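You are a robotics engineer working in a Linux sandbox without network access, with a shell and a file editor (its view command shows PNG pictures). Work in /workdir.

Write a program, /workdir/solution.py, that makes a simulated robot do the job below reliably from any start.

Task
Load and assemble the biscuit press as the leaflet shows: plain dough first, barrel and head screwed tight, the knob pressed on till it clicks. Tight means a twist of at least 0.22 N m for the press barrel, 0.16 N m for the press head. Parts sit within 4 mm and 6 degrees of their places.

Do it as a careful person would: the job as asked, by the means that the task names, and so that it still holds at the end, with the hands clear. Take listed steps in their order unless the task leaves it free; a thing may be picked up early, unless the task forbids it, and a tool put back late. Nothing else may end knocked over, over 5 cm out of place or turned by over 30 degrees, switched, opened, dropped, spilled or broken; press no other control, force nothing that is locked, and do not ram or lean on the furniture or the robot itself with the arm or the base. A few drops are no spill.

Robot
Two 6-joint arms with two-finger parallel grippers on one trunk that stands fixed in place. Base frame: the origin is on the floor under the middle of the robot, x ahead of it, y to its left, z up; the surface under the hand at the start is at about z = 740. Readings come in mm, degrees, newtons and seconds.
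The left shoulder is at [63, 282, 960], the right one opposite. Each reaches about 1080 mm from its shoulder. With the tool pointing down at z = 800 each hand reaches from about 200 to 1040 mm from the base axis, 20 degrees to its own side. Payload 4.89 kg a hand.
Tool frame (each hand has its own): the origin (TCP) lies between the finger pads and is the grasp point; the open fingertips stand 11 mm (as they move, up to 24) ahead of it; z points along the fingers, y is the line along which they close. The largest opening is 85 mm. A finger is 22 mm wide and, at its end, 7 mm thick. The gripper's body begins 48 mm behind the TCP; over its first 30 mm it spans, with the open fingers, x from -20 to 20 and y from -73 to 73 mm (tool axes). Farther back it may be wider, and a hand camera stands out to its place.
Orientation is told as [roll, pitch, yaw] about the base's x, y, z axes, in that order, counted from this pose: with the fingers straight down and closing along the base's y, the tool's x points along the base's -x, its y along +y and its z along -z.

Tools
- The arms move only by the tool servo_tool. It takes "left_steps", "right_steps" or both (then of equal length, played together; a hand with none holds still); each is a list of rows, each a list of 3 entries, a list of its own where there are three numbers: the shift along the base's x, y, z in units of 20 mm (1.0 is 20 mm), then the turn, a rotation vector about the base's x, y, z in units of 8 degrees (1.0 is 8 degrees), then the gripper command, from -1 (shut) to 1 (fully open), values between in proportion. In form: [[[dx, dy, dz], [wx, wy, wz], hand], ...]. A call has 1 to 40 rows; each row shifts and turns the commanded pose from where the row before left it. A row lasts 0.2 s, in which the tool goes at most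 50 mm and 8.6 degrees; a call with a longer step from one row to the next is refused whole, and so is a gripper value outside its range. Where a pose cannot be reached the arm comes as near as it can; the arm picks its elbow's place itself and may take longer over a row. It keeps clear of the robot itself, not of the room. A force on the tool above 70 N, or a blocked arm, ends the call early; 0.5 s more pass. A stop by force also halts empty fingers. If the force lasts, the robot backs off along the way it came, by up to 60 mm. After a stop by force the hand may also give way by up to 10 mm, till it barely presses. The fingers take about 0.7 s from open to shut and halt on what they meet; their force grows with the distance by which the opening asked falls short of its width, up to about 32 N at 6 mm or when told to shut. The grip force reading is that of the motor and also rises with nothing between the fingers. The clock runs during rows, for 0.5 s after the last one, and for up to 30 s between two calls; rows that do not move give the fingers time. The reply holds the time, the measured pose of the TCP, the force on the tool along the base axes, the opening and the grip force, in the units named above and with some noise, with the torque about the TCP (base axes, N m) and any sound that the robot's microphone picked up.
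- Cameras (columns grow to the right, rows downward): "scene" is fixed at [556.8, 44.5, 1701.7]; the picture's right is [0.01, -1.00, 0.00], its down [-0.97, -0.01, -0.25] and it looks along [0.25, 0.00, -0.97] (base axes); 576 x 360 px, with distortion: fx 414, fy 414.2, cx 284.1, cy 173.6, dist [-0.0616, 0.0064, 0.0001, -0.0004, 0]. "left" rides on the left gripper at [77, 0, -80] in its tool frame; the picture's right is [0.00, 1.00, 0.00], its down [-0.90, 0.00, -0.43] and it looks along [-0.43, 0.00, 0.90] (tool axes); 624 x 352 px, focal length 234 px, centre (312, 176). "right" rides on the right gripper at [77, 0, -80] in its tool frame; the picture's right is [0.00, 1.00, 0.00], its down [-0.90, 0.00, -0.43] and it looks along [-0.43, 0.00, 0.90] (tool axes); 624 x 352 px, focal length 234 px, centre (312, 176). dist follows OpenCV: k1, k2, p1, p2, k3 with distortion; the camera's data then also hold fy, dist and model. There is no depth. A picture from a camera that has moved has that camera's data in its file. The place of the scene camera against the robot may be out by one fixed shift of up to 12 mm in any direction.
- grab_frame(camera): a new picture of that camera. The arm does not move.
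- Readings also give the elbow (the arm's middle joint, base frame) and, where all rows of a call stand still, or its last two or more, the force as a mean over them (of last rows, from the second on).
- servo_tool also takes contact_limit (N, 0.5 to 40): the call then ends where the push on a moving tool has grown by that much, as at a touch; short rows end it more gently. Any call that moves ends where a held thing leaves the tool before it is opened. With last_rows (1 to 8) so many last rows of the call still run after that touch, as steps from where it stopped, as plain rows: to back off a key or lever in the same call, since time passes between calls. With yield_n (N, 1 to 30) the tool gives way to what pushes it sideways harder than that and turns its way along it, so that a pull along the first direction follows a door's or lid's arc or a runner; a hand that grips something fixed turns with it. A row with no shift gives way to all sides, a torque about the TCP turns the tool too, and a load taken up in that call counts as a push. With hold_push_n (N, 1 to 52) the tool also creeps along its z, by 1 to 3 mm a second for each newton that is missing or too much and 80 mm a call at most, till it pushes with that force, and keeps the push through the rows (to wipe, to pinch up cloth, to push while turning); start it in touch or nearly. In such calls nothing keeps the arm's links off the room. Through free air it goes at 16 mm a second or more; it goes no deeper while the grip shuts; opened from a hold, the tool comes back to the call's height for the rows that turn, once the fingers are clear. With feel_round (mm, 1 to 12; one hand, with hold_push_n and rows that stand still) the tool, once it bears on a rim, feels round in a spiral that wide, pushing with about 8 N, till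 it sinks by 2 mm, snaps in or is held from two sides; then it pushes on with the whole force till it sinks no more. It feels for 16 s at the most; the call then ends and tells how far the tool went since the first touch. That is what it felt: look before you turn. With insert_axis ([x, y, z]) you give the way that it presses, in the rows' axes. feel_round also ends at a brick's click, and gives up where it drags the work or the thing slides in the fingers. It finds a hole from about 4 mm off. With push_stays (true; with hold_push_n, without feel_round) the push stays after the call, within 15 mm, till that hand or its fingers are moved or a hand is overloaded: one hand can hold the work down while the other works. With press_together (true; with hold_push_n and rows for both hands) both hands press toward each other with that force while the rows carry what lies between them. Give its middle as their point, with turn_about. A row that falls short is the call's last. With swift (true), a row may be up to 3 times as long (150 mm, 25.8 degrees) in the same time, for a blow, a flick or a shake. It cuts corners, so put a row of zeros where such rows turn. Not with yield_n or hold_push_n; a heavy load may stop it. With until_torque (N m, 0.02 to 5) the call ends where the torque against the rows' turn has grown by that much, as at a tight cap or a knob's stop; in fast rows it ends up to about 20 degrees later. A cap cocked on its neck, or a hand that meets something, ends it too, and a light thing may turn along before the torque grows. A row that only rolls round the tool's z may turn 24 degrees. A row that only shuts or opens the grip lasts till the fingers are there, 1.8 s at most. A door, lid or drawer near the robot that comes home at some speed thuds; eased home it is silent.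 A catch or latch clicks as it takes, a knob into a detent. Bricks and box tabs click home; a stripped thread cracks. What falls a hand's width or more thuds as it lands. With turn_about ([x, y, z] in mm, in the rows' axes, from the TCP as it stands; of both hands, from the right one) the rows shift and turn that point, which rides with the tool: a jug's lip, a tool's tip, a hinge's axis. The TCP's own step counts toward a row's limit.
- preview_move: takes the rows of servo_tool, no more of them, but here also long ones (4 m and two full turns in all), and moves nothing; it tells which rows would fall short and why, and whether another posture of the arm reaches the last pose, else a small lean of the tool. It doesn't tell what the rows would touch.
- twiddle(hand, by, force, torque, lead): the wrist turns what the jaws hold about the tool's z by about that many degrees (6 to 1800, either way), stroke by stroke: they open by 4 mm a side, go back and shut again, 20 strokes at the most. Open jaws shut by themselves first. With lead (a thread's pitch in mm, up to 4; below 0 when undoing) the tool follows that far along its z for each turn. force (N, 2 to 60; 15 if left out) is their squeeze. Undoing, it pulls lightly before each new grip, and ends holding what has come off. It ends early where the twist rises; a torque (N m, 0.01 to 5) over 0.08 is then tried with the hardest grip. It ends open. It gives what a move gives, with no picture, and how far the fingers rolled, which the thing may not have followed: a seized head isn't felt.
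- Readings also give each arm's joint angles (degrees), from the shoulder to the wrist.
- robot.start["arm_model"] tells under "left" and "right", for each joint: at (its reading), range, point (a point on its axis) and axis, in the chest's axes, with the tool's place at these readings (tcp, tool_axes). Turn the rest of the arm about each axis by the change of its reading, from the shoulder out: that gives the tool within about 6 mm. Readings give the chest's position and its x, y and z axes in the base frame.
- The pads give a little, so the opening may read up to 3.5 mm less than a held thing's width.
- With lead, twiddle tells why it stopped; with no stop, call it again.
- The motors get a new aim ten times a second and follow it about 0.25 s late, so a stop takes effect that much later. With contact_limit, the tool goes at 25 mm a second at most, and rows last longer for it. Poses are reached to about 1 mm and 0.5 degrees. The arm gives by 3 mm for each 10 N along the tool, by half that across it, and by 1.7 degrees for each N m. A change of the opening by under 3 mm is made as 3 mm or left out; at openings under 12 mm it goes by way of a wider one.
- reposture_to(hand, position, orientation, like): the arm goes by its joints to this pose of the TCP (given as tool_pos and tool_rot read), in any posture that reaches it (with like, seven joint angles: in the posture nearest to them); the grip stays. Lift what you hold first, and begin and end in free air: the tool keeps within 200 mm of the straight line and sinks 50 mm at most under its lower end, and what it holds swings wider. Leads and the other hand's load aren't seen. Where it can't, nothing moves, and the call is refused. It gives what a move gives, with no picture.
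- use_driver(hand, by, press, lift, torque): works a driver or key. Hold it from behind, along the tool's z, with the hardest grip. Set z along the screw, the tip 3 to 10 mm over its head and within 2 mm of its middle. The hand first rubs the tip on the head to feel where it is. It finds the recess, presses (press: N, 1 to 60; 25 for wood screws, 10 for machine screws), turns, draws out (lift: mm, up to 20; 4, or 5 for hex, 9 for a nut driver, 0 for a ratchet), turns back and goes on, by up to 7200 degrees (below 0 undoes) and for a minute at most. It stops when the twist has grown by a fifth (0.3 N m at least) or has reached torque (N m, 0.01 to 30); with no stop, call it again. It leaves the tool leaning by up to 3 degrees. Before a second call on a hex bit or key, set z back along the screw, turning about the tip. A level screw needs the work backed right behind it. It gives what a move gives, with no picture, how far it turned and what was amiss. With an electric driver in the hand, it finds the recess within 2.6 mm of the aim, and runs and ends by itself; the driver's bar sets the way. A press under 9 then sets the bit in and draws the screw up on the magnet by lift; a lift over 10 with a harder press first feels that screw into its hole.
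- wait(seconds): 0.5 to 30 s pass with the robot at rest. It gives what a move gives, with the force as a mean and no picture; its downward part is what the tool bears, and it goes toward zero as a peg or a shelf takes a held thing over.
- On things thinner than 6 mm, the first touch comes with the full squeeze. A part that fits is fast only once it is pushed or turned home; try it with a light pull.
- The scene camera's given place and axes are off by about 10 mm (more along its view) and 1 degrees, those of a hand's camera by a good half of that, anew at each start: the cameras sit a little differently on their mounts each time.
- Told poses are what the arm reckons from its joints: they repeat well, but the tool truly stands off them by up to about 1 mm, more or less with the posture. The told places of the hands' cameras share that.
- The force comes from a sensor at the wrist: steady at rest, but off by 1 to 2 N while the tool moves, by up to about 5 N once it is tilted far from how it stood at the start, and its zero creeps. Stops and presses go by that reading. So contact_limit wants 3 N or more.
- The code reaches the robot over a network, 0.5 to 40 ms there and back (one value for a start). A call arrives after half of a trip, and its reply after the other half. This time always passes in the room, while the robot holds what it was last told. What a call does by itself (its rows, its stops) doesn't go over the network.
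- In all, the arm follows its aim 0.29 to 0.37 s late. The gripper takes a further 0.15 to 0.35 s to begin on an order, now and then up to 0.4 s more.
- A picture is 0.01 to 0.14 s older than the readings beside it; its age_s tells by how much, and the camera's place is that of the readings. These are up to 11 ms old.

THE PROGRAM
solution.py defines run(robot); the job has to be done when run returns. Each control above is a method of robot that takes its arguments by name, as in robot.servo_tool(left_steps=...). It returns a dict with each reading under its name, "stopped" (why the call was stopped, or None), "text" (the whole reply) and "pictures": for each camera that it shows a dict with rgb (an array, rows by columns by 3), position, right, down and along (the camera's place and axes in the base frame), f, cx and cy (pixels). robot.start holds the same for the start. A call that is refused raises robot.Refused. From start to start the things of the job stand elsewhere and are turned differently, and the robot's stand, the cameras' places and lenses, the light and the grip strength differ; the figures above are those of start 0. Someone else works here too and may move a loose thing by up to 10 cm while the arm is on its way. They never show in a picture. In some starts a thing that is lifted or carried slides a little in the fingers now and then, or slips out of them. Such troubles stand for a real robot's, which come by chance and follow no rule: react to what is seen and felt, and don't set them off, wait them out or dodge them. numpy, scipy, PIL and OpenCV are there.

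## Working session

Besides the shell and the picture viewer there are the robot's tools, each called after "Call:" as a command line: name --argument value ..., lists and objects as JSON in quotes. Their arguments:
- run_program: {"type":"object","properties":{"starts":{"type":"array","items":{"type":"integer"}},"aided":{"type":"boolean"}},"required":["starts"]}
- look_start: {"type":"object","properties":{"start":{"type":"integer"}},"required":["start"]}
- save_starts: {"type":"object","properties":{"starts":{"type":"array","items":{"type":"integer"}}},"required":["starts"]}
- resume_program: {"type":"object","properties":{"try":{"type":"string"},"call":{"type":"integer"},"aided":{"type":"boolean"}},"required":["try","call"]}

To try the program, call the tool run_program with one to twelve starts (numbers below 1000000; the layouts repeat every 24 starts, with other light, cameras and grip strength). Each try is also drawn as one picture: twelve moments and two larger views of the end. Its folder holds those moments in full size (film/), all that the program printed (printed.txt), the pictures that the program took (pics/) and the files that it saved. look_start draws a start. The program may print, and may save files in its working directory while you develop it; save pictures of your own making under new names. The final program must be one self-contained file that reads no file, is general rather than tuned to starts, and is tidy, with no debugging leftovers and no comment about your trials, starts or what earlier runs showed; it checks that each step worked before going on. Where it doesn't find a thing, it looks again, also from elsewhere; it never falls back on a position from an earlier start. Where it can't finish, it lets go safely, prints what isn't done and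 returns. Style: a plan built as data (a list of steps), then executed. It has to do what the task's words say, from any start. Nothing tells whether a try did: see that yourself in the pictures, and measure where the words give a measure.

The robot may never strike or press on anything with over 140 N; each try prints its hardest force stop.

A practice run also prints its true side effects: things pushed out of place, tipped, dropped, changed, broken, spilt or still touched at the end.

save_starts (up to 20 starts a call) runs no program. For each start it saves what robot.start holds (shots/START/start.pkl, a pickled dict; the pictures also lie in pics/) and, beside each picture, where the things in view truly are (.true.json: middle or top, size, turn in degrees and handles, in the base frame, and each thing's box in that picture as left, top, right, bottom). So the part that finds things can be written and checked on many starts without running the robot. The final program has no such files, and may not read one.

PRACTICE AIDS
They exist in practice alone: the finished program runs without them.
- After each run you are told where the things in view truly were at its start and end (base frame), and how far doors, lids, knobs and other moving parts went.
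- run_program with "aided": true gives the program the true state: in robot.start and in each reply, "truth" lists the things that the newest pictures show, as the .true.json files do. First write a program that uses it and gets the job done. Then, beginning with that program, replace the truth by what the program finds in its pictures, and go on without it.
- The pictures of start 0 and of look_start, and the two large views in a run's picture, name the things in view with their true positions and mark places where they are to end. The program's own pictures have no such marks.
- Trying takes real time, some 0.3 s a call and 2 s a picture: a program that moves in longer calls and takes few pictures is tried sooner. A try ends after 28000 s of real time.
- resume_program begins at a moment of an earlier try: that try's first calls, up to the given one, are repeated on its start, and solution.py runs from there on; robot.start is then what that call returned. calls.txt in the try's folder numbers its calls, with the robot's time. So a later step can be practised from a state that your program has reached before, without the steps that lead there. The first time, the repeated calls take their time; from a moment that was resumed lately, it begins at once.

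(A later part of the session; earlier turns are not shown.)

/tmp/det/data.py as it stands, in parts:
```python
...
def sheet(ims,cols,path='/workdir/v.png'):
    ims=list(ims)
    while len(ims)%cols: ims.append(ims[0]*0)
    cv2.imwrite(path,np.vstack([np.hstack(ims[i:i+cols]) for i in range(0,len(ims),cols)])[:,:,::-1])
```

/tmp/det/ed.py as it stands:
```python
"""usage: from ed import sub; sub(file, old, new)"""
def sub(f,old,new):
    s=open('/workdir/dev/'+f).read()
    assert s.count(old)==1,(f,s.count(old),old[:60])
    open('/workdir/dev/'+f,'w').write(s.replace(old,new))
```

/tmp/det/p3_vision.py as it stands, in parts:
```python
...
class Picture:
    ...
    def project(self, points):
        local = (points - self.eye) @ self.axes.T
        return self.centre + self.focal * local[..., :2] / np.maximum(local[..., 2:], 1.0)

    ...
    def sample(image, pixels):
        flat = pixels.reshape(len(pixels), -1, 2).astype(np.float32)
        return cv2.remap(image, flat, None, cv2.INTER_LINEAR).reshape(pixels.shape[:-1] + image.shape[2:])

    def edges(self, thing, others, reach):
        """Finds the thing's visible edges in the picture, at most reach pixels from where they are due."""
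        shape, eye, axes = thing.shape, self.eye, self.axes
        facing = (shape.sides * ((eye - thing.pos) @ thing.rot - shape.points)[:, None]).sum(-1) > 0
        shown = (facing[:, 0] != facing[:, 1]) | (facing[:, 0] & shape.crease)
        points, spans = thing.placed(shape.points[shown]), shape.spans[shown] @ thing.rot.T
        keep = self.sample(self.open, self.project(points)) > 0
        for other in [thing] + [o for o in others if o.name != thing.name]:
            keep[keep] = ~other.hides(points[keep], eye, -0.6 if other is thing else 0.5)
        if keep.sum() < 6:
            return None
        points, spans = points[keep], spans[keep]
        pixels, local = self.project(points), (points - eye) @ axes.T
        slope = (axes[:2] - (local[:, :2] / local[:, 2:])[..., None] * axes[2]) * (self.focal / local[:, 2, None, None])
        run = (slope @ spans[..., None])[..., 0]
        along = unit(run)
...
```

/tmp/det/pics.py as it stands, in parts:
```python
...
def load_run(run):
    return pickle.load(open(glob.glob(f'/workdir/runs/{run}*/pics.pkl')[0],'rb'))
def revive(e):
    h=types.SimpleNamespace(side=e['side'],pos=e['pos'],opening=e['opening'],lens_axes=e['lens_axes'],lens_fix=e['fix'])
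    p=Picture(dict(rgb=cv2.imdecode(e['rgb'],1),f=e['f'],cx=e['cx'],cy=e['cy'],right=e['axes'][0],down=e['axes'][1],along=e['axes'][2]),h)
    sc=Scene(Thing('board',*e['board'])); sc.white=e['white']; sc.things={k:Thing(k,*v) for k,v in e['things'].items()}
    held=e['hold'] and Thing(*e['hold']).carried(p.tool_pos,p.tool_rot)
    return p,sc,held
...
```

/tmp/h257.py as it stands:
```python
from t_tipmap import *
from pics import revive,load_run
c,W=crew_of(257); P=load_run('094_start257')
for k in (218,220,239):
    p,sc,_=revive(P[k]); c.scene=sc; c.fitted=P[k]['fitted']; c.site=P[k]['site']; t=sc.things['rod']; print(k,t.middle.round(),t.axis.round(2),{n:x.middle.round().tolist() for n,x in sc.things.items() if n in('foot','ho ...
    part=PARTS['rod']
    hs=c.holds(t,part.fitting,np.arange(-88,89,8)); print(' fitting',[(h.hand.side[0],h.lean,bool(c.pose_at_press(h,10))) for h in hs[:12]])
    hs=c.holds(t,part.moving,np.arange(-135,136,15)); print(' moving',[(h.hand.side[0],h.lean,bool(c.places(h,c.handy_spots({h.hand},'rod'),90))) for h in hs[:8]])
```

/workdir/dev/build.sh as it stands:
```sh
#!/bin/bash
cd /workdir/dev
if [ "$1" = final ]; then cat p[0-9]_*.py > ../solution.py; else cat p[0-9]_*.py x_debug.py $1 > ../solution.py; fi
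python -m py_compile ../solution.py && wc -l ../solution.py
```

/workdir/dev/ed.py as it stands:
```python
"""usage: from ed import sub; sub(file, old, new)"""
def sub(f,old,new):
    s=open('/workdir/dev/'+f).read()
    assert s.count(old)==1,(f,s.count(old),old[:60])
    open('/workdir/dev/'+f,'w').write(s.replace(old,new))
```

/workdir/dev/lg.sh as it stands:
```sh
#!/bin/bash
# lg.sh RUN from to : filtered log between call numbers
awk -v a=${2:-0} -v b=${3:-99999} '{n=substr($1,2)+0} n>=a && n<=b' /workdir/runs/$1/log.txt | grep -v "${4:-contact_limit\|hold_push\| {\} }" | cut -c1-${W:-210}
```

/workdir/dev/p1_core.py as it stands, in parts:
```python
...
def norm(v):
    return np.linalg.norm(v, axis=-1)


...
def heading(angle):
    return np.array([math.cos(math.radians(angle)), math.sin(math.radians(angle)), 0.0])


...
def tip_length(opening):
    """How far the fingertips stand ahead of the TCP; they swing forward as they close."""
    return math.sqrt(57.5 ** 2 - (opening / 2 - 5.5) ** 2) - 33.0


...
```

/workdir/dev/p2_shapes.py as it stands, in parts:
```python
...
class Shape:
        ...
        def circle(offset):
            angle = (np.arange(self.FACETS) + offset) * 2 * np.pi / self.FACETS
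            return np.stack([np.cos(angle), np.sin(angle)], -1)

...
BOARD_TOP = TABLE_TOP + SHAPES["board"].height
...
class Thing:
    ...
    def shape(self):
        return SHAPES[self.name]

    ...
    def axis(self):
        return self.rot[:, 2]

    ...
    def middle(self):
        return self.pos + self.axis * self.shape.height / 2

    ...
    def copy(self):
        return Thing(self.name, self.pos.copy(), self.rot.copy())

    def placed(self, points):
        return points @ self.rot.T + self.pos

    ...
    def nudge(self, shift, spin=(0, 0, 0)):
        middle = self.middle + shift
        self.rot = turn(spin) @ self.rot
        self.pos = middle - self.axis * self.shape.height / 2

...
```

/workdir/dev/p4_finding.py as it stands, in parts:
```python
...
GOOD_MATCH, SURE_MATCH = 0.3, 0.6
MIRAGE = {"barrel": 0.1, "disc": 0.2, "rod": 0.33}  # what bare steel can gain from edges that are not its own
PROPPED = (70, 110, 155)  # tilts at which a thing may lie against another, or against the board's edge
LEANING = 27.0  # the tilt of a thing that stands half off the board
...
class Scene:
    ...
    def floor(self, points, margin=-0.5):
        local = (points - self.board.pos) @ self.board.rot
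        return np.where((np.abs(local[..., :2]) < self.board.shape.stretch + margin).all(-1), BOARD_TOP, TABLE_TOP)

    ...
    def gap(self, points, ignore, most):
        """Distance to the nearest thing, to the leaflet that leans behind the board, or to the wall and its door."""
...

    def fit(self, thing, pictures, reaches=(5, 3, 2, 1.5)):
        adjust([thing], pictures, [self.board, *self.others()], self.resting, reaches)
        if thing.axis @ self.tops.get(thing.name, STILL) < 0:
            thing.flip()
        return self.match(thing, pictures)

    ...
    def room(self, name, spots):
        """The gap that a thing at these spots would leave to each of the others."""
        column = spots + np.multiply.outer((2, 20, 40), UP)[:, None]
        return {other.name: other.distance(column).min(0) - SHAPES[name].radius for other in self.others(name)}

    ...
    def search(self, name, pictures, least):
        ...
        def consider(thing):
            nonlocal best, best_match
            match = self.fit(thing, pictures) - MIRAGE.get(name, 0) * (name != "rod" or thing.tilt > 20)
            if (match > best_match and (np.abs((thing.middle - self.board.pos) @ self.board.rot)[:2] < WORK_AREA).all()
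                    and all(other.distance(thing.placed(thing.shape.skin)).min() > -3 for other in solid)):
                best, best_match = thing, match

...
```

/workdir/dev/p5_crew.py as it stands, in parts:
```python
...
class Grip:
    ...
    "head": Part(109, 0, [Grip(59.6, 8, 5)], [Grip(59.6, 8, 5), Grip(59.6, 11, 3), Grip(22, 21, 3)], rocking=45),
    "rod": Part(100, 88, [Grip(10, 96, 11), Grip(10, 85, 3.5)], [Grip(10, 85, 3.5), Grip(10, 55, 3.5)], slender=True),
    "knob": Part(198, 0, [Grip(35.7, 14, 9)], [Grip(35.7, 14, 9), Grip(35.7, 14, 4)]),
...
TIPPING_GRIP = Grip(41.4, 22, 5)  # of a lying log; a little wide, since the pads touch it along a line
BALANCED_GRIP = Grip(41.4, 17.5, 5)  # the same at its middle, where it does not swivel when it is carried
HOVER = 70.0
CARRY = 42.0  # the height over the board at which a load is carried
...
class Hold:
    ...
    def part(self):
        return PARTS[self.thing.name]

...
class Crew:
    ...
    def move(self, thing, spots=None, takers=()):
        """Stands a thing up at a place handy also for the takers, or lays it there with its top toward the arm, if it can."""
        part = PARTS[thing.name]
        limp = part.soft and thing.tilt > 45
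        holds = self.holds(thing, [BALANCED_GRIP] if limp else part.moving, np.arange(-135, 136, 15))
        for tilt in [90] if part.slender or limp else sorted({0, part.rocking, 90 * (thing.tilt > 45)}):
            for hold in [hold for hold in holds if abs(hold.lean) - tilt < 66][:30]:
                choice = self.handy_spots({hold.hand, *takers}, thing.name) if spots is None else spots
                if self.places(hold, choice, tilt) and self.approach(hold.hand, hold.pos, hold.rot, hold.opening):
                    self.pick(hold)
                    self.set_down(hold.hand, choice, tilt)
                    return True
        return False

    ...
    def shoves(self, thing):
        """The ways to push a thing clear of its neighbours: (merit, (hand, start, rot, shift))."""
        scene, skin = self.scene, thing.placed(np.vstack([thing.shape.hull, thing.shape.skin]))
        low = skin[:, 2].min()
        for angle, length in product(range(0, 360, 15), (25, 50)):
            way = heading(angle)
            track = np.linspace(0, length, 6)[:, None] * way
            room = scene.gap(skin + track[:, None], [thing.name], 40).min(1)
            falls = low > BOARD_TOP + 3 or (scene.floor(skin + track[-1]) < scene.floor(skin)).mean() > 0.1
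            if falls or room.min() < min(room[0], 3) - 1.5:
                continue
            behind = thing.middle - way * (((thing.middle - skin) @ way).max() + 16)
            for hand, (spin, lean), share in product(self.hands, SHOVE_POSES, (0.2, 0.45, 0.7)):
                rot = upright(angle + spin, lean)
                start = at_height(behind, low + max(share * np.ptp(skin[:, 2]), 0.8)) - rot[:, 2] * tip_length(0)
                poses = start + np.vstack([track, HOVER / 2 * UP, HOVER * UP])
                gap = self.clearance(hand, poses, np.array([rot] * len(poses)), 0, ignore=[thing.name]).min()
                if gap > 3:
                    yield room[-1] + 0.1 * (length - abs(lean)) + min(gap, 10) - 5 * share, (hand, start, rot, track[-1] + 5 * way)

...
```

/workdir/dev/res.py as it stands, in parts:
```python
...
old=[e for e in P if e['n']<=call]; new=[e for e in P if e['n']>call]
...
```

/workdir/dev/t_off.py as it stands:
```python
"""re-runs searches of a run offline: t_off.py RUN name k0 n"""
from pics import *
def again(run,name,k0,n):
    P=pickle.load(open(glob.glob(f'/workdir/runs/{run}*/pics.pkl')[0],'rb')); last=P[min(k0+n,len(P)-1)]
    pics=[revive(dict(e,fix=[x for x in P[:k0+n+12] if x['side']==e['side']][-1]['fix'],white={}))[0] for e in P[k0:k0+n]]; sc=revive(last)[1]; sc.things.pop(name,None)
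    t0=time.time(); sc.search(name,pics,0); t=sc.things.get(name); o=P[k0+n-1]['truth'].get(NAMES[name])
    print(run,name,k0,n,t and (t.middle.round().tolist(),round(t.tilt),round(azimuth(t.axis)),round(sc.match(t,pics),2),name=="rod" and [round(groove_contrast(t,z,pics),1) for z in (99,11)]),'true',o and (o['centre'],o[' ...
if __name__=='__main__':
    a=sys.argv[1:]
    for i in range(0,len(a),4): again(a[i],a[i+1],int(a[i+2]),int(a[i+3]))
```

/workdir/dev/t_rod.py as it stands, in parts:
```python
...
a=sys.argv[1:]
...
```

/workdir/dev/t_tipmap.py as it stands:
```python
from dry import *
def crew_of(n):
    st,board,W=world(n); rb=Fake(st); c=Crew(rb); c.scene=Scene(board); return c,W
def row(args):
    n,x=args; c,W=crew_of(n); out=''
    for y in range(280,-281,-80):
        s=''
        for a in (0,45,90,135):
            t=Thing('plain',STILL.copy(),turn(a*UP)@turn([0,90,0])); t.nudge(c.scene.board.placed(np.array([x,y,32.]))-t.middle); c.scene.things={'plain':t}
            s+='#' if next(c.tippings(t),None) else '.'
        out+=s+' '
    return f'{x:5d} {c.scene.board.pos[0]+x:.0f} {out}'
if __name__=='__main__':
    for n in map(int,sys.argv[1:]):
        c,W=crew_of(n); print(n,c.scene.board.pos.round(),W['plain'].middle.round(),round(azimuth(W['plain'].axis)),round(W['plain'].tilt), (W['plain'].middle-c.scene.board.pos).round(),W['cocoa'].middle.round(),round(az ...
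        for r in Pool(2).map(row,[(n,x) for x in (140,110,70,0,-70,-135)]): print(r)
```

View /workdir/v.png

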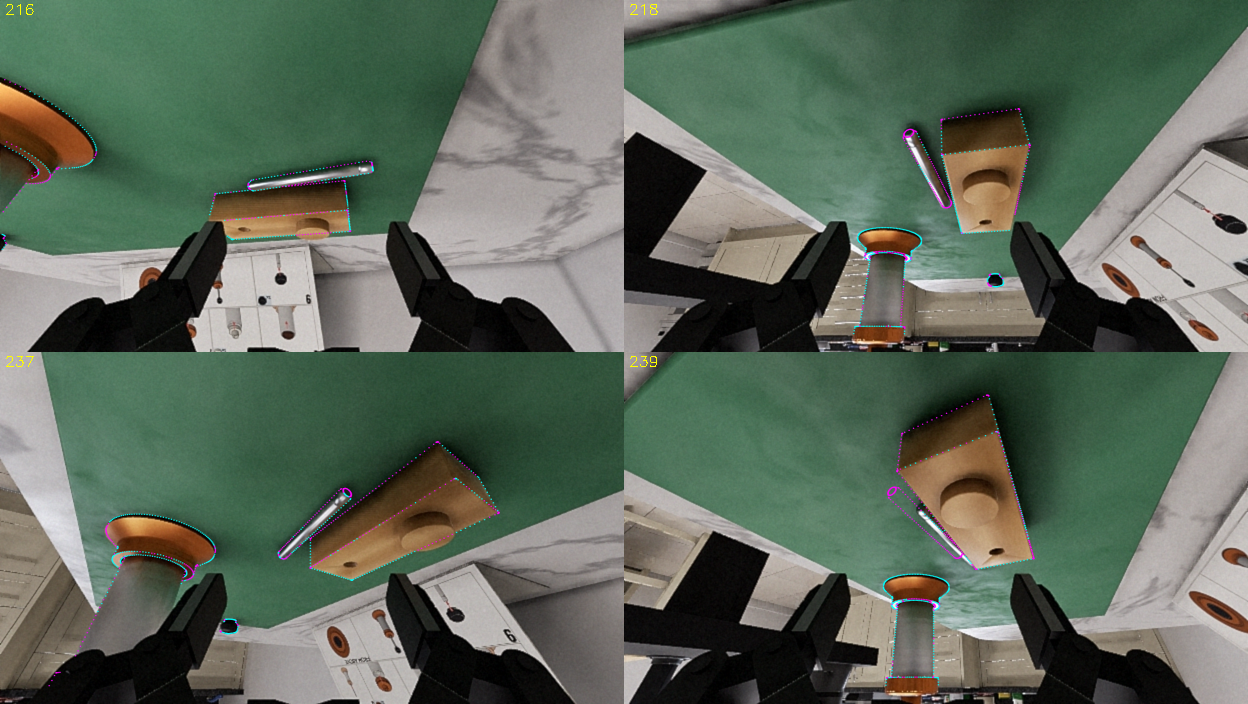

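```bash
cd /workdir/dev; grep "search rod" ../runs/094_start261/log.txt | cut -c1-80 | sed -n 2,8p; k=$(grep "search rod" ../runs/094_start261/log.txt | sed -n 3p | sed 's/.*rod \[\([0-9]*\)\].*/\1/'); echo $k; python t_rod.py 094_start261 $k 10 | cut -c1-330; python - <<E
from pics import *
P=load_run('094_start261'); k=$k; o=np.array([774,480,745.]); ims=[]
for j in range(k,k+22):
    p,sc,_=revive(P[j]); uv=p.project(o[None])
    if p.sample(p.open,uv)[0]:
        im=np.ascontiguousarray(p.rgb.copy()); cv2.circle(im,tuple(uv[0].astype(int).tolist()),40,(255,0,255)); cv2.putText(im,str(j),(4,14),0,0.5,(255,255,0)); ims.append((norm(p.eye-o),im))
ims.sort(key=lambda a:a[0]); print([round(a[0]) for a in ims]); sheet([a[1] for a in ims[:4]],2)
E
```

```text
[791 t1185] search rod [109] 10 MISSING 11.6s
[847 t1288] search rod [121] 10 MISSING 11.4s
[1156 t1780] search rod [165] 10 MISSING 13.3s
[1227 t1915] search rod [177] 10 MISSING 16.2s
[1310 t2070] search rod [192] 2 [846.0, 116.0, 813.0] err [-0.6, 0.2, -0.0] tilt
[1373 t2155] search rod [196] 10 MISSING 7.6s
[1373 t2155] search rod [196] 10 MISSING 8.0s
121
094_start261 {'name': 'press rod', 'centre': [847.0, 116.0, 813.0], 'size': [10.0, 10.0, 110.0], 'yaw': -90.0, 'tilt': 0, 'foot_top_z': [758.0, 868.0]}
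true fit 0.13 [849. 127. 787.] 73 outline 0.15 odds -0.49 [np.float64(0.11), np.float64(0.1), np.float64(0.07), np.float64(0.06), np.float64(0.11), np.float64(0.14), np.float64(0.0), np.float64(0.37), np.float64(0.1), np.float64(0.14)]
   by_colour [637. -37. 745.] 90 -90 0.33 outline 0.25 odds 0.88
   by_colour [640. -56. 757.] 90 98 0.16 outline 0.13 odds 0.73
   by_colour [637. -54. 745.] 90 90 0.32 outline 0.24 odds 0.91
   by_colour [644. -83. 757.] 90 -81 0.16 outline 0.14 odds 0.54
   by_colour [ 639. -244.  745.] 90 -90 0.44 outline 0.33 odds 0.94
   by_outline [825. 165. 787.] 90 90 0.28 outline 0.35 odds -0.64
   by_outline [825. 148. 787.] 90 -90 0.29 outline 0.37 odds -0.64
   by_outline [638. -66. 745.] 90 90 0.32 outline 0.24 odds 0.92
   by_outline [ 638. -227.  745.] 90 90 0.42 outline 0.32 odds 0.92
   by_outline [ 638. -141.  745.] 90 90 0.39 outline 0.3 odds 0.87
   by_outline [637. -65. 745.] 90 -90 0.32 outline 0.24 odds 0.92
   by_outline [ 638. -104.  745.] 90 -90 0.36 outline 0.27 odds 0.95
   by_outline [ 638. -231.  745.] 90 -90 0.42 outline 0.32 odds 0.92
[368, 543, 571]
```

View /workdir/v.png

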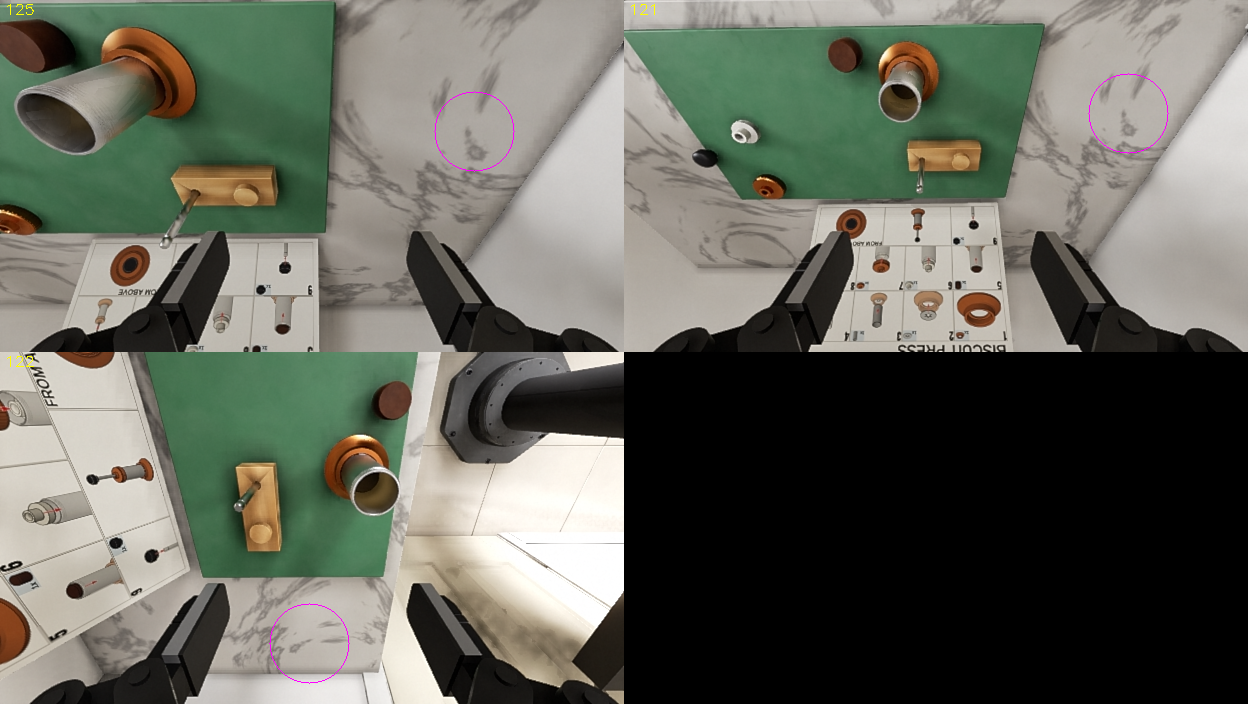

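```bash
cd /workdir/dev; cat > /tmp/e.py <<'E'
from ed import sub
sub('p3_vision.py','''        shown = (facing[:, 0] != facing[:, 1]) | (facing[:, 0] & shape.crease)
''','''        shown = (facing[:, 0] != facing[:, 1]) | (facing[:, 0] & shape.crease)
        if not shown.any():
            return None
''')
sub('p5_crew.py','[Grip(10, 85, 3.5), Grip(10, 55, 3.5)], slender=True),','[Grip(10, height, 3.5) for height in (85, 55, 25, 100, 10)], slender=True),')
sub('p4_finding.py','''    def fit(self, thing, pictures, reaches=(5, 3, 2, 1.5)):''','''    def mirage(self, thing):
        """How much of a steel thing's match may come from edges that are not its own."""
        hull = thing.placed(thing.shape.hull)
        in_the_open = (self.floor(hull, margin=-12) == BOARD_TOP).all() and self.gap(hull, [thing.name], 9).min() > 4
        if thing.name == "rod" and thing.tilt > 20:
            return 0.12 if in_the_open else 0.33
        return {"barrel": 0.1, "disc": 0.2}.get(thing.name, 0)

    def fit(self, thing, pictures, reaches=(5, 3, 2, 1.5)):''')
sub('p4_finding.py','''MIRAGE = {"barrel": 0.1, "disc": 0.2, "rod": 0.33}  # what bare steel can gain from edges that are not its own
''','')
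sub('p4_finding.py','''self.fit(thing, pictures) - MIRAGE.get(name, 0) * (name != "rod" or thing.tilt > 20)''','''self.fit(thing, pictures) - self.mirage(thing)''')
E
PYTHONPATH=.:$PYTHONPATH python /tmp/e.py; grep -n MIRAGE *.py | grep -v x_res; python t_off.py 094_start252 rod 142 10 094_start252 rod 152 2 094_start257 rod 201 10 094_start257 rod 220 2 094_start261 rod 196 10 094_start261 rod 121 10;  PYTHONPATH=.:$PYTHONPATH python /tmp/h257.py
```

```text
094_start252 rod 142 10 ([806.0, 168.0, 757.0], 90, -146, np.float64(0.64), [np.float32(31.5), np.float32(6.0)]) true ([806.0, 170.0, 757.0], 90) 13.1s
094_start252 rod 152 2 ([806.0, 168.0, 757.0], 90, -150, np.float64(0.52), [np.float32(19.2), np.float32(4.4)]) true ([806.0, 170.0, 757.0], 90) 3.9s
094_start257 rod 201 10 ([824.0, 184.0, 757.0], 90, 91, np.float64(0.62), [np.float32(25.6), np.float32(5.5)]) true ([825.0, 183.0, 757.0], 90) 13.8s
094_start257 rod 220 2 ([824.0, 102.0, 757.0], 90, 90, np.float64(0.62), [np.float32(26.3), np.float32(6.4)]) true ([824.0, 101.0, 757.0], 90) 4.0s
094_start261 rod 196 10 ([639.0, -244.0, 745.0], 90, 90, np.float64(0.43), [np.float32(6.0), np.float32(3.2)]) true ([774.0, 480.0, 745.0], 90) 8.1s
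094_start261 rod 121 10 ([846.0, 116.0, 813.0], 0, -177, np.float64(0.59), [np.float32(40.9), np.float32(10.3)]) true ([847.0, 116.0, 813.0], 0) 14.0s
218 [825. 156. 757.] [-0.03  1.    0.01] {'foot': [719.0, 5.0, 766.0], 'holder': [867.0, 147.0, 767.0], 'knob': [857.0, -279.0, 765.0]}
 fitting []
 moving []
220 [823. 102. 756.] [-0.01 -1.   -0.02] {'foot': [719.0, 5.0, 766.0], 'holder': [867.0, 147.0, 767.0], 'knob': [857.0, -279.0, 765.0]}
 fitting []
 moving []
239 [816. 128. 757.] [-0.  1. -0.] {'foot': [719.0, 5.0, 766.0], 'holder': [867.0, 147.0, 767.0], 'knob': [857.0, -279.0, 764.0]}
 fitting []
 moving [('l', np.float64(-90.0), True), ('l', np.float64(90.0), True)]
```

```bash
cd /workdir; W=200 dev/lg.sh 094_start257 1521 1557 XXXX | head -24; cat > /tmp/h257.py <<'E'
from t_tipmap import *
from pics import revive,load_run
c,W=crew_of(257); P=load_run('094_start257')
for k in (241,243):
    p,sc,_=revive(P[k]); c.scene=sc; c.fitted=P[k]['fitted']; c.site=P[k]['site']; t=sc.things['rod']; t.nudge((np.array([823,103,757])-t.middle)); print(k,t.middle.round(),t.axis.round(2))
    for m,(h,s,r,sh) in sorted(c.shoves(t),key=lambda a:-a[0])[:8]: print(round(m,1),h.side,(s+r[:,2]*tip_length(0)).round(),r[:,2].round(2),sh.round())
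E
cd dev; PYTHONPATH=.:$PYTHONPATH python /tmp/h257.py
```

```text
[1521 t2414] search rod [237] 2 [824.0, 101.0, 757.0] err [0.4, 0.3, 0.0] tilt 90.1/90 m=0.66 4.4s
[1521 t2414] shove rod
[1524 t2427]     l 18 [0.0, 0.0, -70.0] {'contact_limit': 4} [842.3, 34.2, 783.2] F [1.3, 0.4, 2.1] T -0.01 w 0.0 21.0  []
[1525 t2430]     l 10 [-7.76, 28.98, 0.0] {'contact_limit': 6} [833.7, 63.2, 783.9] F [1.2, 0.3, 1.1] T -0.02 w 0.0 21.5  []
[1533 t2445] search rod [239] 2 [823.0, 103.0, 756.0] err [-0.1, -0.1, -0.5] tilt 89.5/90 m=0.76 4.2s
[1533 t2445] shove rod
[1536 t2461]     l 18 [0.0, 0.0, -70.0] {'contact_limit': 4} [841.8, 36.7, 782.3] F [0.4, 0.5, 1.2] T 0.0 w 0.0 22.5  []
[1537 t2464]     l 10 [-7.76, 28.98, 0.0] {'contact_limit': 6} [833.9, 65.9, 782.8] F [0.8, 0.7, 0.9] T -0.01 w 0.0 22.8  []
[1545 t2480] search rod [241] 2 [822.0, 103.0, 757.0] err [0.4, 0.4, -0.3] tilt 89.8/90 m=0.82 4.2s
[1545 t2480] shove rod
[1548 t2496]     l 18 [0.0, 0.0, -70.0] {'contact_limit': 4} [841.4, 37.1, 782.1] F [0.8, 0.5, 1.4] T 0.0 w 0.0 21.8  []
[1549 t2499]     l 10 [-7.76, 28.98, 0.0] {'contact_limit': 6} [832.9, 65.7, 782.7] F [1.2, 0.4, 0.7] T 0.0 w 0.0 21.7  []
[1557 t2514] search rod [243] 2 [822.0, 104.0, 756.0] err [0.7, 0.6, -0.6] tilt 89.5/90 m=0.84 4.4s
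[1557 t2514] shove rod
241 [823. 103. 757.] [0.01 1.   0.01]
23.5 left [841.  36. 759.] [ 0.  0. -1.] [-8. 29.  0.]
23.5 left [841.  36. 759.] [ 0.  0. -1.] [-8. 29.  0.]
23.5 right [841.  36. 759.] [ 0.  0. -1.] [-8. 29.  0.]
23.5 right [841.  36. 759.] [ 0.  0. -1.] [-8. 29.  0.]
22.2 left [841.  36. 756.] [ 0.  0. -1.] [-8. 29.  0.]
22.2 left [841.  36. 756.] [ 0.  0. -1.] [-8. 29.  0.]
22.2 right [841.  36. 756.] [ 0.  0. -1.] [-8. 29.  0.]
22.2 right [841.  36. 756.] [ 0.  0. -1.] [-8. 29.  0.]
243 [823. 103. 757.] [0.02 1.   0.  ]
24.0 left [841.  36. 759.] [ 0.  0. -1.] [-8. 29.  0.]
24.0 left [841.  36. 759.] [ 0.  0. -1.] [-8. 29.  0.]
24.0 right [841.  36. 759.] [ 0.  0. -1.] [-8. 29.  0.]
24.0 right [841.  36. 759.] [ 0.  0. -1.] [-8. 29.  0.]
22.8 left [841.  36. 756.] [ 0.  0. -1.] [-8. 29.  0.]
22.8 left [841.  36. 756.] [ 0.  0. -1.] [-8. 29.  0.]
22.8 right [841.  36. 756.] [ 0.  0. -1.] [-8. 29.  0.]
22.8 right [841.  36. 756.] [ 0.  0. -1.] [-8. 29.  0.]
```

```bash
cd /workdir/dev; cat > /tmp/e.py <<'E'
from ed import sub
sub('p5_crew.py','''            if falls or room.min() < min(room[0], 3) - 1.5:
                continue
            behind = thing.middle - way * (((thing.middle - skin) @ way).max() + 16)
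''','''            ahead, aside = (skin - thing.middle) @ way, (skin - thing.middle) @ heading(angle + 90)
            misses = ahead[np.abs(aside) < 8].min(initial=99) > ahead.min() + 15
            if falls or misses or room.min() < min(room[0], 3) - 1.5:
                continue
            behind = thing.middle + way * (ahead.min() - 16)
''')
E
PYTHONPATH=.:$PYTHONPATH python /tmp/e.py; PYTHONPATH=.:$PYTHONPATH python /tmp/h257.py; sed -n '/^class Shape/,/^SHAPES/p' p2_shapes.py | head -80
```

```text
241 [823. 103. 757.] [0.01 1.   0.01]
23.5 left [841.  36. 759.] [ 0.  0. -1.] [-8. 29.  0.]
23.5 left [841.  36. 759.] [ 0.  0. -1.] [-8. 29.  0.]
23.5 right [841.  36. 759.] [ 0.  0. -1.] [-8. 29.  0.]
23.5 right [841.  36. 759.] [ 0.  0. -1.] [-8. 29.  0.]
22.2 left [841.  36. 756.] [ 0.  0. -1.] [-8. 29.  0.]
22.2 left [841.  36. 756.] [ 0.  0. -1.] [-8. 29.  0.]
22.2 right [841.  36. 756.] [ 0.  0. -1.] [-8. 29.  0.]
22.2 right [841.  36. 756.] [ 0.  0. -1.] [-8. 29.  0.]
243 [823. 103. 757.] [0.02 1.   0.  ]
24.0 left [841.  36. 759.] [ 0.  0. -1.] [-8. 29.  0.]
24.0 left [841.  36. 759.] [ 0.  0. -1.] [-8. 29.  0.]
24.0 right [841.  36. 759.] [ 0.  0. -1.] [-8. 29.  0.]
24.0 right [841.  36. 759.] [ 0.  0. -1.] [-8. 29.  0.]
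22.8 left [841.  36. 756.] [ 0.  0. -1.] [-8. 29.  0.]
22.8 left [841.  36. 756.] [ 0.  0. -1.] [-8. 29.  0.]
22.8 right [841.  36. 756.] [ 0.  0. -1.] [-8. 29.  0.]
22.8 right [841.  36. 756.] [ 0.  0. -1.] [-8. 29.  0.]
class Shape:
    """A solid of revolution about z, or with a stretch a block with rounded corners.

    The profile lists (radius, height) corners: along the underside outward, up, and back in.
    """
    CELL, MARGIN, FACETS = 0.25, 50.0, 48

    def __init__(self, colour, profile, stretch=(0.0, 0.0), pitch=3.0):
        self.colour, self.profile, self.stretch = colour, np.array(profile, float), np.array(stretch)
        self.radius, self.height = self.profile.max(0)
        self.extent = math.hypot(self.radius + norm(self.stretch), self.height / 2)
        self.build_field()
        self.build_edges(pitch)
        self.build_skin()
        hull = cv2.convexHull(np.float32([*self.profile, (0, 0), (0, self.height)]))[:, 0]
        self.rest_tilts = [0.0] + [math.degrees(math.atan2(dz, dr)) for dr, dz in np.roll(hull, -1, 0) - hull
                                   if dz > 8] + [180.0]

    def build_field(self):
        size = ((self.profile.max(0) + 2 * self.MARGIN) / self.CELL).astype(int)
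        solid = np.zeros(size[::-1], np.uint8)
        for half in (self.profile, self.profile * [-1, 1]):
            cv2.fillPoly(solid, [np.round((half + self.MARGIN) / self.CELL).astype(np.int32)], 1)
        away = lambda mask: cv2.distanceTransform(mask, cv2.DIST_L2, cv2.DIST_MASK_PRECISE)
        self.field = (away(1 - solid) - away(solid)) * self.CELL

    def build_edges(self, pitch):
        """Samples every edge of a mesh, with its direction and the normals of its two faces."""
        def circle(offset):
            angle = (np.arange(self.FACETS) + offset) * 2 * np.pi / self.FACETS
            return np.stack([np.cos(angle), np.sin(angle)], -1)

        def spin(section, ring, stretch):
            flat = section[:, None, :1] * ring + np.sign(ring) * stretch
            return np.concatenate([flat, np.broadcast_to(section[:, None, 1:], flat.shape[:2] + (1,))], -1)

        self.rings = spin(self.profile, circle(0.5), self.stretch)
        faces = spin(unit(np.roll(self.profile, -1, 0) - self.profile)[:, ::-1] * [1, -1], circle(1), 0)
        start = np.concatenate([self.rings, self.rings]).reshape(-1, 3)
        span = np.concatenate([np.roll(self.rings, -1, 1), np.roll(self.rings, -1, 0)]).reshape(-1, 3) - start
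        sides = np.stack([np.concatenate([faces, faces]),
                          np.concatenate([np.roll(faces, 1, 0), np.roll(faces, 1, 1)])], -2).reshape(-1, 2, 3)
        radius = self.profile[:, 0]
        real = np.repeat(np.r_[radius > 0, np.abs(faces[:, 0, 2]) < 0.99] & np.r_[radius >= 0, radius > 0], self.FACETS)
        count = np.ceil(norm(span) / pitch).astype(int) * real
        edge = np.repeat(np.arange(len(count)), count)
        share = np.concatenate([(np.arange(n) + 0.5) / n for n in count if n])
        self.points = start[edge] + share[:, None] * span[edge]
        self.spans, self.sides = span[edge] / count[edge, None], sides[edge]
        convex = (np.cross(self.sides[:, 1], self.sides[:, 0]) * self.spans).sum(-1) < 0
        self.crease = convex & ((self.sides[:, 0] * self.sides[:, 1]).sum(-1) < 0.6)

    def build_skin(self, count=120):
        """A few points spread evenly over the surface."""
        following = np.roll(self.profile, -1, 0)
        girth = self.profile[:, 0] + following[:, 0] + self.stretch.sum()
        area = np.r_[0, np.cumsum(norm(following - self.profile) * girth)]
        share = np.linspace(0, area[-1], count + 2)[1:-1]
        radius, z = (np.interp(share, area, np.r_[values, values[0]]) for values in self.profile.T)
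        ring = np.stack([np.cos(2.4 * np.arange(count)), np.sin(2.4 * np.arange(count))], -1)
        self.hull = self.rings[:, ::3].reshape(-1, 3)
        self.skin = np.c_[ring * radius[:, None] + np.clip(1.3 * ring, -1, 1) * self.stretch, z]

    def distance(self, points):
        """Signed distance of points in the shape's own frame."""
        flat = np.abs(points[..., :2]) - self.stretch if self.stretch.any() else points[..., :2]
        radius = norm(np.maximum(flat, 0)) if self.stretch.any() else norm(flat)
        cells = (np.stack([points[..., 2], radius], -1) + self.MARGIN) / self.CELL + 0.5
        inside = np.clip(cells, 0, np.array(self.field.shape) - 1)
        return self.field[inside[..., 0].astype(int), inside[..., 1].astype(int)] + norm(cells - inside) * self.CELL


DOUGH = [(0, 0), (18.4, 0), (19.4, 1), (20, 9), (20, 26), (19.4, 34), (18.4, 35), (0, 35)]
SHAPES = {
```

```bash
cd /workdir/dev; sed -i 's/ahead\[np.abs(aside) < 8\]/ahead[np.abs(aside) < 4]/' p5_crew.py; PYTHONPATH=.:$PYTHONPATH python /tmp/h257.py | head -9; cat x_t3.py | tail -18
```

```text
241 [823. 103. 757.] [0.01 1.   0.01]
19.8 left [823.  32. 756.] [ 0.  0. -1.] [ 0. 30.  0.]
19.8 left [823.  32. 756.] [ 0.  0. -1.] [ 0. 30.  0.]
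19.8 right [823.  32. 756.] [ 0.  0. -1.] [ 0. 30.  0.]
19.8 right [823.  32. 756.] [ 0.  0. -1.] [ 0. 30.  0.]
18.5 left [823.  32. 759.] [ 0.  0. -1.] [ 0. 30.  0.]
18.5 left [823.  32. 759.] [ 0.  0. -1.] [ 0. 30.  0.]
18.5 right [823.  32. 759.] [ 0.  0. -1.] [ 0. 30.  0.]
18.5 right [823.  32. 759.] [ 0.  0. -1.] [ 0. 30.  0.]
        d=unit(hold.rot[:,2]*[1,1,0]); rim=t.pos+19.5*d; turns=turn(np.linspace(STILL,swing(UP,d),13))
        pos,rot=rim+turns@(hold.pos-rim),turns@hold.rot; body=rim+(t.placed(t.shape.hull)-rim)@turns.transpose(0,2,1)
        if c.scene.gap(body,[name],20).min()>6 and (c.scene.floor(body,-5)==t.pos[2].round()).all() and c.clearance(hold.hand,pos,rot,hold.opening,ignore=[name]).min()>4 and c.approach(hold.hand,hold.pos,hold.rot,hold.opening):
            c.grasp(hold)
            h=hold.hand
            for p,r in zip(pos+h.pos-pos[0],rot): h.go(p,r)
            c.put_off(h); return
def _run(robot):
    c=Crew(robot); c.survey(); rng=np.random.default_rng(int(robot.start['pictures']['left']['rgb'].sum())); out=[]
    for name in ('cocoa','plain','plain','cocoa'):
        try:
            if c.inspect(name).tilt<45: lay_down(c,name,rng)
            t=c.inspect(name); a=D['T'][NAMES[name]]['tilt']; r=t.tilt>45 and c.tip_up(t); t=c.inspect(name)
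            out.append((name,a,r,D['T'][NAMES[name]]['tilt']))
        except Trouble as e:
            out.append(str(e)); free_hands(c); c.survey()
    print(out)
    for h in c.hands: c.park(h)
```

```bash
cd /workdir/runs; for d in 090_start*; do echo $d; grep "pick \|wedge\|preset\|TROUBLE\|set down\|picked" $d/log.txt | sed 's/^\[[0-9]* t[0-9]*\] //' | awk '/^pick /{printf "\n%s %s lean %s", $2,$3,$12} /^preset/{printf " p%s",$3} /^wedge/{printf " w%s sq%s",$4,$5} /^picked/{printf " lifted%s",$3} /^set down/{printf " DOWN"}' | grep -v "lean -\?\(30\|45\).0 p[0-9. p]*w[0-9.]* sq[0-9.]*$"; echo; cat $d/printed.txt | cut -c1-400; done
```

```text
090_start16

cocoa right lean 45.0 p36.0 w36.5 sq0.6 lifted36.5 DOWN
plain right lean -45.0 p36.5 w36.7 sq1.2 lifted36.7 DOWN
plain right lean -45.0 p36.5 w36.7 sq1.7 lifted36.7 DOWN
cocoa right lean -45.0 p36.5 w36.7 sq1.1 lifted36.7 DOWN
plain left lean -45.0 p36.5 w36.7 sq1.7 lifted36.7 DOWN

[('cocoa', 93, True, 0, 47), ('plain', 93, True, 93, 1), ('plain', 93, True, 93, 1), ('cocoa', 93, True, 93, 1), ('plain', 93, True, 93, 1)]
090_start3

cocoa right lean -45.0 p36.5 w36.8 sq1.2 lifted36.8 DOWN

['the cocoa is not between the fingers', ('plain', 0, False, 0, 1), ('plain', 0, False, 0, 1), ('cocoa', 93, True, 93, 4), ('plain', 0, False, 0, 1)]
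090_start40

cocoa right lean 45.0 p36.0 w36.7 sq0.8 lifted36.7 DOWN
plain right lean -45.0 p36.4 w36.7 sq1.5 lifted36.7
plain right lean 45.0 p36.4 w36.7 sq1.2 lifted36.7 DOWN

[('cocoa', 93, True, 93, 4), ('plain', 0, False, 0, 1), 'the plain is not between the fingers', ('cocoa', 93, False, 93, 0), ('plain', 93, True, 93, 3)]
090_start5

[('cocoa', 0, False, 0, 0), ('plain', 0, False, 0, 1), ('plain', 0, False, 0, 1), ('cocoa', 0, False, 0, 0), ('plain', 0, False, 0, 1)]
```

```bash
cd /workdir/dev; cat > /tmp/e.py <<'E'
from ed import sub
sub('p5_crew.py','''BALANCED_GRIP = Grip(41.4, 17.5, 5)  # the same at its middle, where it does not swivel when it is carried
''','''BALANCED_GRIPS = [Grip(width, 17.5, 5) for width in (41.4, 41.4, 41.0, 40.6)]  # at its middle; snugger try by try
''')
sub('p5_crew.py','''        holds = self.holds(thing, [BALANCED_GRIP] if limp else part.moving, np.arange(-135, 136, 15))
''','''        tries = sum(old.thing.name == thing.name for old in self.tried)
        holds = self.holds(thing, BALANCED_GRIPS[:tries + 1][-1:] if limp else part.moving, np.arange(-135, 136, 15))
''')
E
PYTHONPATH=.:$PYTHONPATH python /tmp/e.py; cat res.py | cut -c1-250; python res.py 094_start259 443 4
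```

```text
"""res.py RUN call step [extra.py]: builds solution.py so that it goes on at PLAN[step] from a resumed call (hands empty)."""
import sys,pickle,glob,base64,os,subprocess
run,call,step=sys.argv[1],int(sys.argv[2]),int(sys.argv[3])
d=f'/workdir/runs/{run}'; P=[e for e in pickle.load(open(d+'/pics.pkl','rb'))]
old=[e for e in P if e['n']<=call]; new=[e for e in P if e['n']>call]
st=pickle.load(open(d+'/start.pkl' if os.path.exists(d+'/start.pkl') else f"/workdir/shots/{run.split('start')[1]}/start.pkl",'rb'))
st['pictures']={k:{**p,'rgb':None} for k,p in st['pictures'].items()}; st.pop('truth',None)
e=(new+old[-1:])[0]
S=dict(start=st,things=e['things'],board=e['board'],white=e['white'],site=e.get('site'),tops=e.get('tops'),fix={x['side']:x['fix'] for x in old+new[:1]},axes={x['side']:x['lens_axes'] for x in P})
open('/workdir/dev/x_res.py','w').write(f'''
import base64
S=pickle.loads(base64.b64decode({base64.b64encode(pickle.dumps(S))!r}))
def resumed(robot):
    now=robot.start; robot=Spy(robot); robot.start=S['start']; c=Crew(robot); D['n']={call}
    pickle.dump(S['start'],open('start.pkl','wb'))
    for h in c.hands: h.take(now); h.asked=h.opening; h.lens_fix=S['fix'][h.side]
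    c.scene=Scene(Thing('board',*S['board'])); c.scene.white=S['white']; c.scene.things={{k:Thing(k,*v) for k,v in S['things'].items()}}
    c.site=S['site']; c.scene.tops=S['tops'] or c.scene.tops; c.fitted=list(dict.fromkeys(s.part for s in PLAN[1:{step}])); c.restack()
    return c
def go(c):
    for s in PLAN[{step}:{step}+{os.environ.get("STEPS",99)}]:
        if not carry_out(c,s): break
        print('done',s.words)
def run(robot):
    try: go(resumed(robot))
    except BaseException: log(traceback.format_exc()); print(traceback.format_exc()[-150:])
    finally: pickle.dump(D['pics'],open('pics.pkl','wb'))
'''+(open(sys.argv[4]).read() if len(sys.argv)>4 else ''))
subprocess.run(['/workdir/dev/build.sh','x_res.py'])
2221 ../solution.py
```

```bash
cd /workdir/dev; STEPS=1 python res.py 094_start259 443 4; head -3 ../runs/094_start259/calls.txt; sed -n '441,446p' ../runs/094_start259/calls.txt | cut -c1-120
```

```text
2221 ../solution.py
1 1.1 s servo_tool
2 2.6 s servo_tool
3 3.5 s servo_tool
441 667.9 s servo_tool
442 669.3 s servo_tool
443 670.2 s servo_tool
444 671.2 s servo_tool
445 672.0 s servo_tool
446 673.5 s servo_tool
```

Call:
resume_program --try "094_start259" --call 443 --aided true

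```text
start 259: the program ran to its end; ended at 2876 s after 1557 calls; force stops 0; side effects: none; picture: runs/095_start259/film.png
truly, at the start (base frame, mm): biscuit press foot middle [904.0, -91.0, 765.0], turned -89.0 degrees; star disc middle [895.0, 185.0, 793.0], turned -90.0 degrees; plain dough log middle [782.0, 191.0, 769.0], turned 99.0 degrees; cocoa dough log middle [968.0, 75.0, 769.0], turned -58.0 degrees; press piston middle [751.0, -318.0, 760.0], turned -109.0 degrees; press rod middle [895.0, 115.0, 813.0], turned -90.0 degrees; press barrel middle [815.0, 65.0, 802.0], turned -90.0 degrees; press head middle [722.0, -90.0, 765.0], turned -1.0 degrees; press knob middle [918.0, -232.0, 764.0], turned 5.0 degrees; beech holder middle [895.0, 155.0, 772.0], turned -90.0 degrees; green prep board middle [855.0, -5.0, 746.0], turned -90.0 degrees
truly, at the end (base frame, mm): biscuit press foot middle [757.0, 0.0, 765.0], turned -108.0 degrees; plain dough log middle [763.0, 175.0, 769.0], turned 114.0 degrees; cocoa dough log middle [968.0, 75.0, 769.0], turned -58.0 degrees; press piston middle [751.0, -320.0, 760.0], turned -108.0 degrees; press rod middle [895.0, 115.0, 813.0], turned -90.0 degrees; press barrel middle [757.0, 0.0, 820.0], turned 25.0 degrees; press head middle [722.0, -90.0, 765.0], turned -1.0 degrees; press knob middle [918.0, -232.0, 764.0], turned 5.0 degrees; beech holder middle [895.0, 155.0, 772.0], turned -90.0 degrees; green prep board middle [855.0, -5.0, 746.0], turned -90.0 degrees; biscuit press leaflet middle [1188.0, 70.0, 873.0], turned -87.0 degrees
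truly, parts that move: door turns from 0 (shut) to 100 (open) degrees: 0 at the start, 0 to 0 on the way, 0 at the end
load the plain dough: the plain is not in the press
load the plain dough: the plain is not between the fingers
load the plain dough: the plain is not between the fingers
load the plain dough: the fingers do not slide over the dough
load the plain dough: the fingers do not slide over the dough
load the plain dough: the fingers do not slide over the dough
load the plain dough: the fingers do not slide over the dough
load the plain dough: the fingers do not slide over the dough
```

```bash
cd /workdir; W=170 dev/lg.sh 095_start259 0 99999 "contact_limit\|hold_push\| {} \|survey" | head -60
```

```text
[449 t675]   press pic 0 r [757.05, -0.5] shift [-0.09, 0.04] err [0.0, -0.5, 0.5] tilt 0.0/0
[452 t676]   press pic 1 r [757.22, -0.12] shift [0.17, 0.39] err [0.2, -0.1, 0.5] tilt 0.0/0
[452 t676] tint pic 1 (40, 100) False [0.44, 0.46, 0.48] 0.02 -140
[452 t676] !! TROUBLE <run_path>.Trouble: the plain is not in the press
[508 t782] search plain [12] 2 [811.0, 335.0, 760.0] err [-0.9, -0.6, 0.6] tilt 89.8/93 m=0.92 0.4s
[508 t782] tipped plain False
[510 t789] pick plain left [819.55, 333.47, 774.72] yaw -13 slant 30 lean 60.0 open 57.4 cost 61.74
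[516 t795] preset 36.55 36.3
[544 t826] wedge None 36.55 36.8 1.5
[549 t830]   load plain pic 16 seen-exp [-16.78, -0.35, 28.96] [0.01, 0.57, -0.01] true-exp [-26.04, 3.11, 47.62] 93 col 0.54 sq 0.0
[549 t830] picked w 36.3 in hand [-2.12, -0.36, 55.77] [-0.87, 0.0, -0.49]
[554 t840] !! TROUBLE <run_path>.Trouble: the plain is not between the fingers
[610 t952] search plain [28] 2 [811.0, 338.0, 759.0] err [-0.7, -1.3, 0.4] tilt 89.8/93 m=0.91 0.4s
[610 t952] tipped plain False
[612 t956] pick plain left [819.59, 335.2, 774.59] yaw 163 slant 30 lean -60.0 open 57.4 cost 64.34
[618 t961] preset 36.55 36.3
[638 t986] wedge None 36.55 36.8 1.0
[643 t990] !! TROUBLE <run_path>.Trouble: the plain is not between the fingers
[700 t1103] search plain [43] 2 [802.0, 341.0, 759.0] err [-1.2, -1.2, 0.5] tilt 89.9/93 m=0.91 0.4s
[700 t1103] tipped plain False
[702 t1110] pick plain left [809.98, 337.84, 774.67] yaw -20 slant 30 lean 60.0 open 57.0 cost 71.79
[741 t1158] preset 35.55 35.3
[763 t1184] wedge None 35.55 35.9 2.1
[768 t1188]   load plain pic 47 seen-exp [-2.07, -0.0, 5.08] [-0.0, -0.64, 0.0] true-exp [0.73, 1.12, 8.01] 127 col 0.78 sq 1.7
[768 t1188] picked w 35.9 in hand [13.04, -0.0, 30.77] [-0.86, -0.0, -0.51]
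[773 t1198]   load plain pic 48 seen-exp [-4.58, -0.06, 13.37] [0.0, -1.04, -0.0] true-exp [6.25, -0.54, 6.48] 154 col 0.66 sq 2.0
[779 t1207] set down plain [781.39, 161.3, 770.67] 90.01
[783 t1217]   truth moved plain dough log [775.0, 167.0, 809.0] [762.0, 174.0, 769.0] 180
[787 t1224] search plain [49] 2 [761.0, 173.0, 770.0] err [-1.1, -1.1, 0.5] tilt 0.0/180 m=1.13 0.4s
[789 t1227] pick plain left [756.84, 172.92, 792.0] yaw 0 slant 16 lean 16.0 open 56.6 cost 17.27
[828 t1275] preset 35.15 34.9
[883 t1344] preset 35.15 34.9
[910 t1374] preset 36.6 36.3
[938 t1406] preset 37.5 37.2
[962 t1436] preset 38.3 38.0
[982 t1460] !! TROUBLE <run_path>.Trouble: the fingers do not slide over the dough
[1028 t1521] search plain [52] 10 [763.0, 173.0, 770.0] err [-0.6, -1.2, 0.5] tilt 0.0/180 m=1.34 0.6s
[1037 t1568] search plain [62] 2 [763.0, 173.0, 770.0] err [-0.9, -1.2, 0.5] tilt 0.0/180 m=1.11 0.4s
[1039 t1572] pick plain left [767.1, 172.83, 792.0] yaw 0 slant 16 lean -16.0 open 56.6 cost 17.4
[1078 t1620] preset 35.15 34.9
[1106 t1652] preset 35.75 35.7
[1154 t1709] preset 36.2 35.9
[1206 t1775] preset 36.9 37.6
[1227 t1802] preset 38.3 38.0
[1252 t1831] !! TROUBLE <run_path>.Trouble: the fingers do not slide over the dough
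[1298 t1893] search plain [65] 10 [762.0, 174.0, 770.0] err [-0.5, -1.2, 0.5] tilt 0.0/180 m=1.31 0.6s
[1307 t1940] search plain [75] 2 [761.0, 174.0, 769.0] err [-0.6, -1.3, 0.5] tilt 0.0/180 m=1.11 0.4s
[1309 t1944] pick plain left [757.88, 171.68, 792.0] yaw 30 slant 16 lean 16.0 open 56.6 cost 17.67
[1348 t1992] preset 35.15 34.9
[1371 t2019] preset 35.75 35.7
[1424 t2086] preset 36.0 36.8
[1457 t2127] preset 37.3 37.2
[1481 t2156] preset 38.3 38.0
[1508 t2187] !! TROUBLE <run_path>.Trouble: the fingers do not slide over the dough
[1554 t2251] search plain [78] 10 [762.0, 174.0, 770.0] err [-0.5, -0.8, 0.5] tilt 0.0/180 m=1.31 0.6s
[1563 t2298] search plain [88] 2 [762.0, 174.0, 769.0] err [-0.6, -0.6, 0.5] tilt 0.0/180 m=1.14 0.4s
[1565 t2302] pick plain left [758.97, 176.39, 792.0] yaw -30 slant 16 lean 16.0 open 56.6 cost 17.67
[1589 t2331] preset 35.35 35.3
[1646 t2401] preset 35.15 34.9
[1679 t2440] preset 36.4 35.9
```

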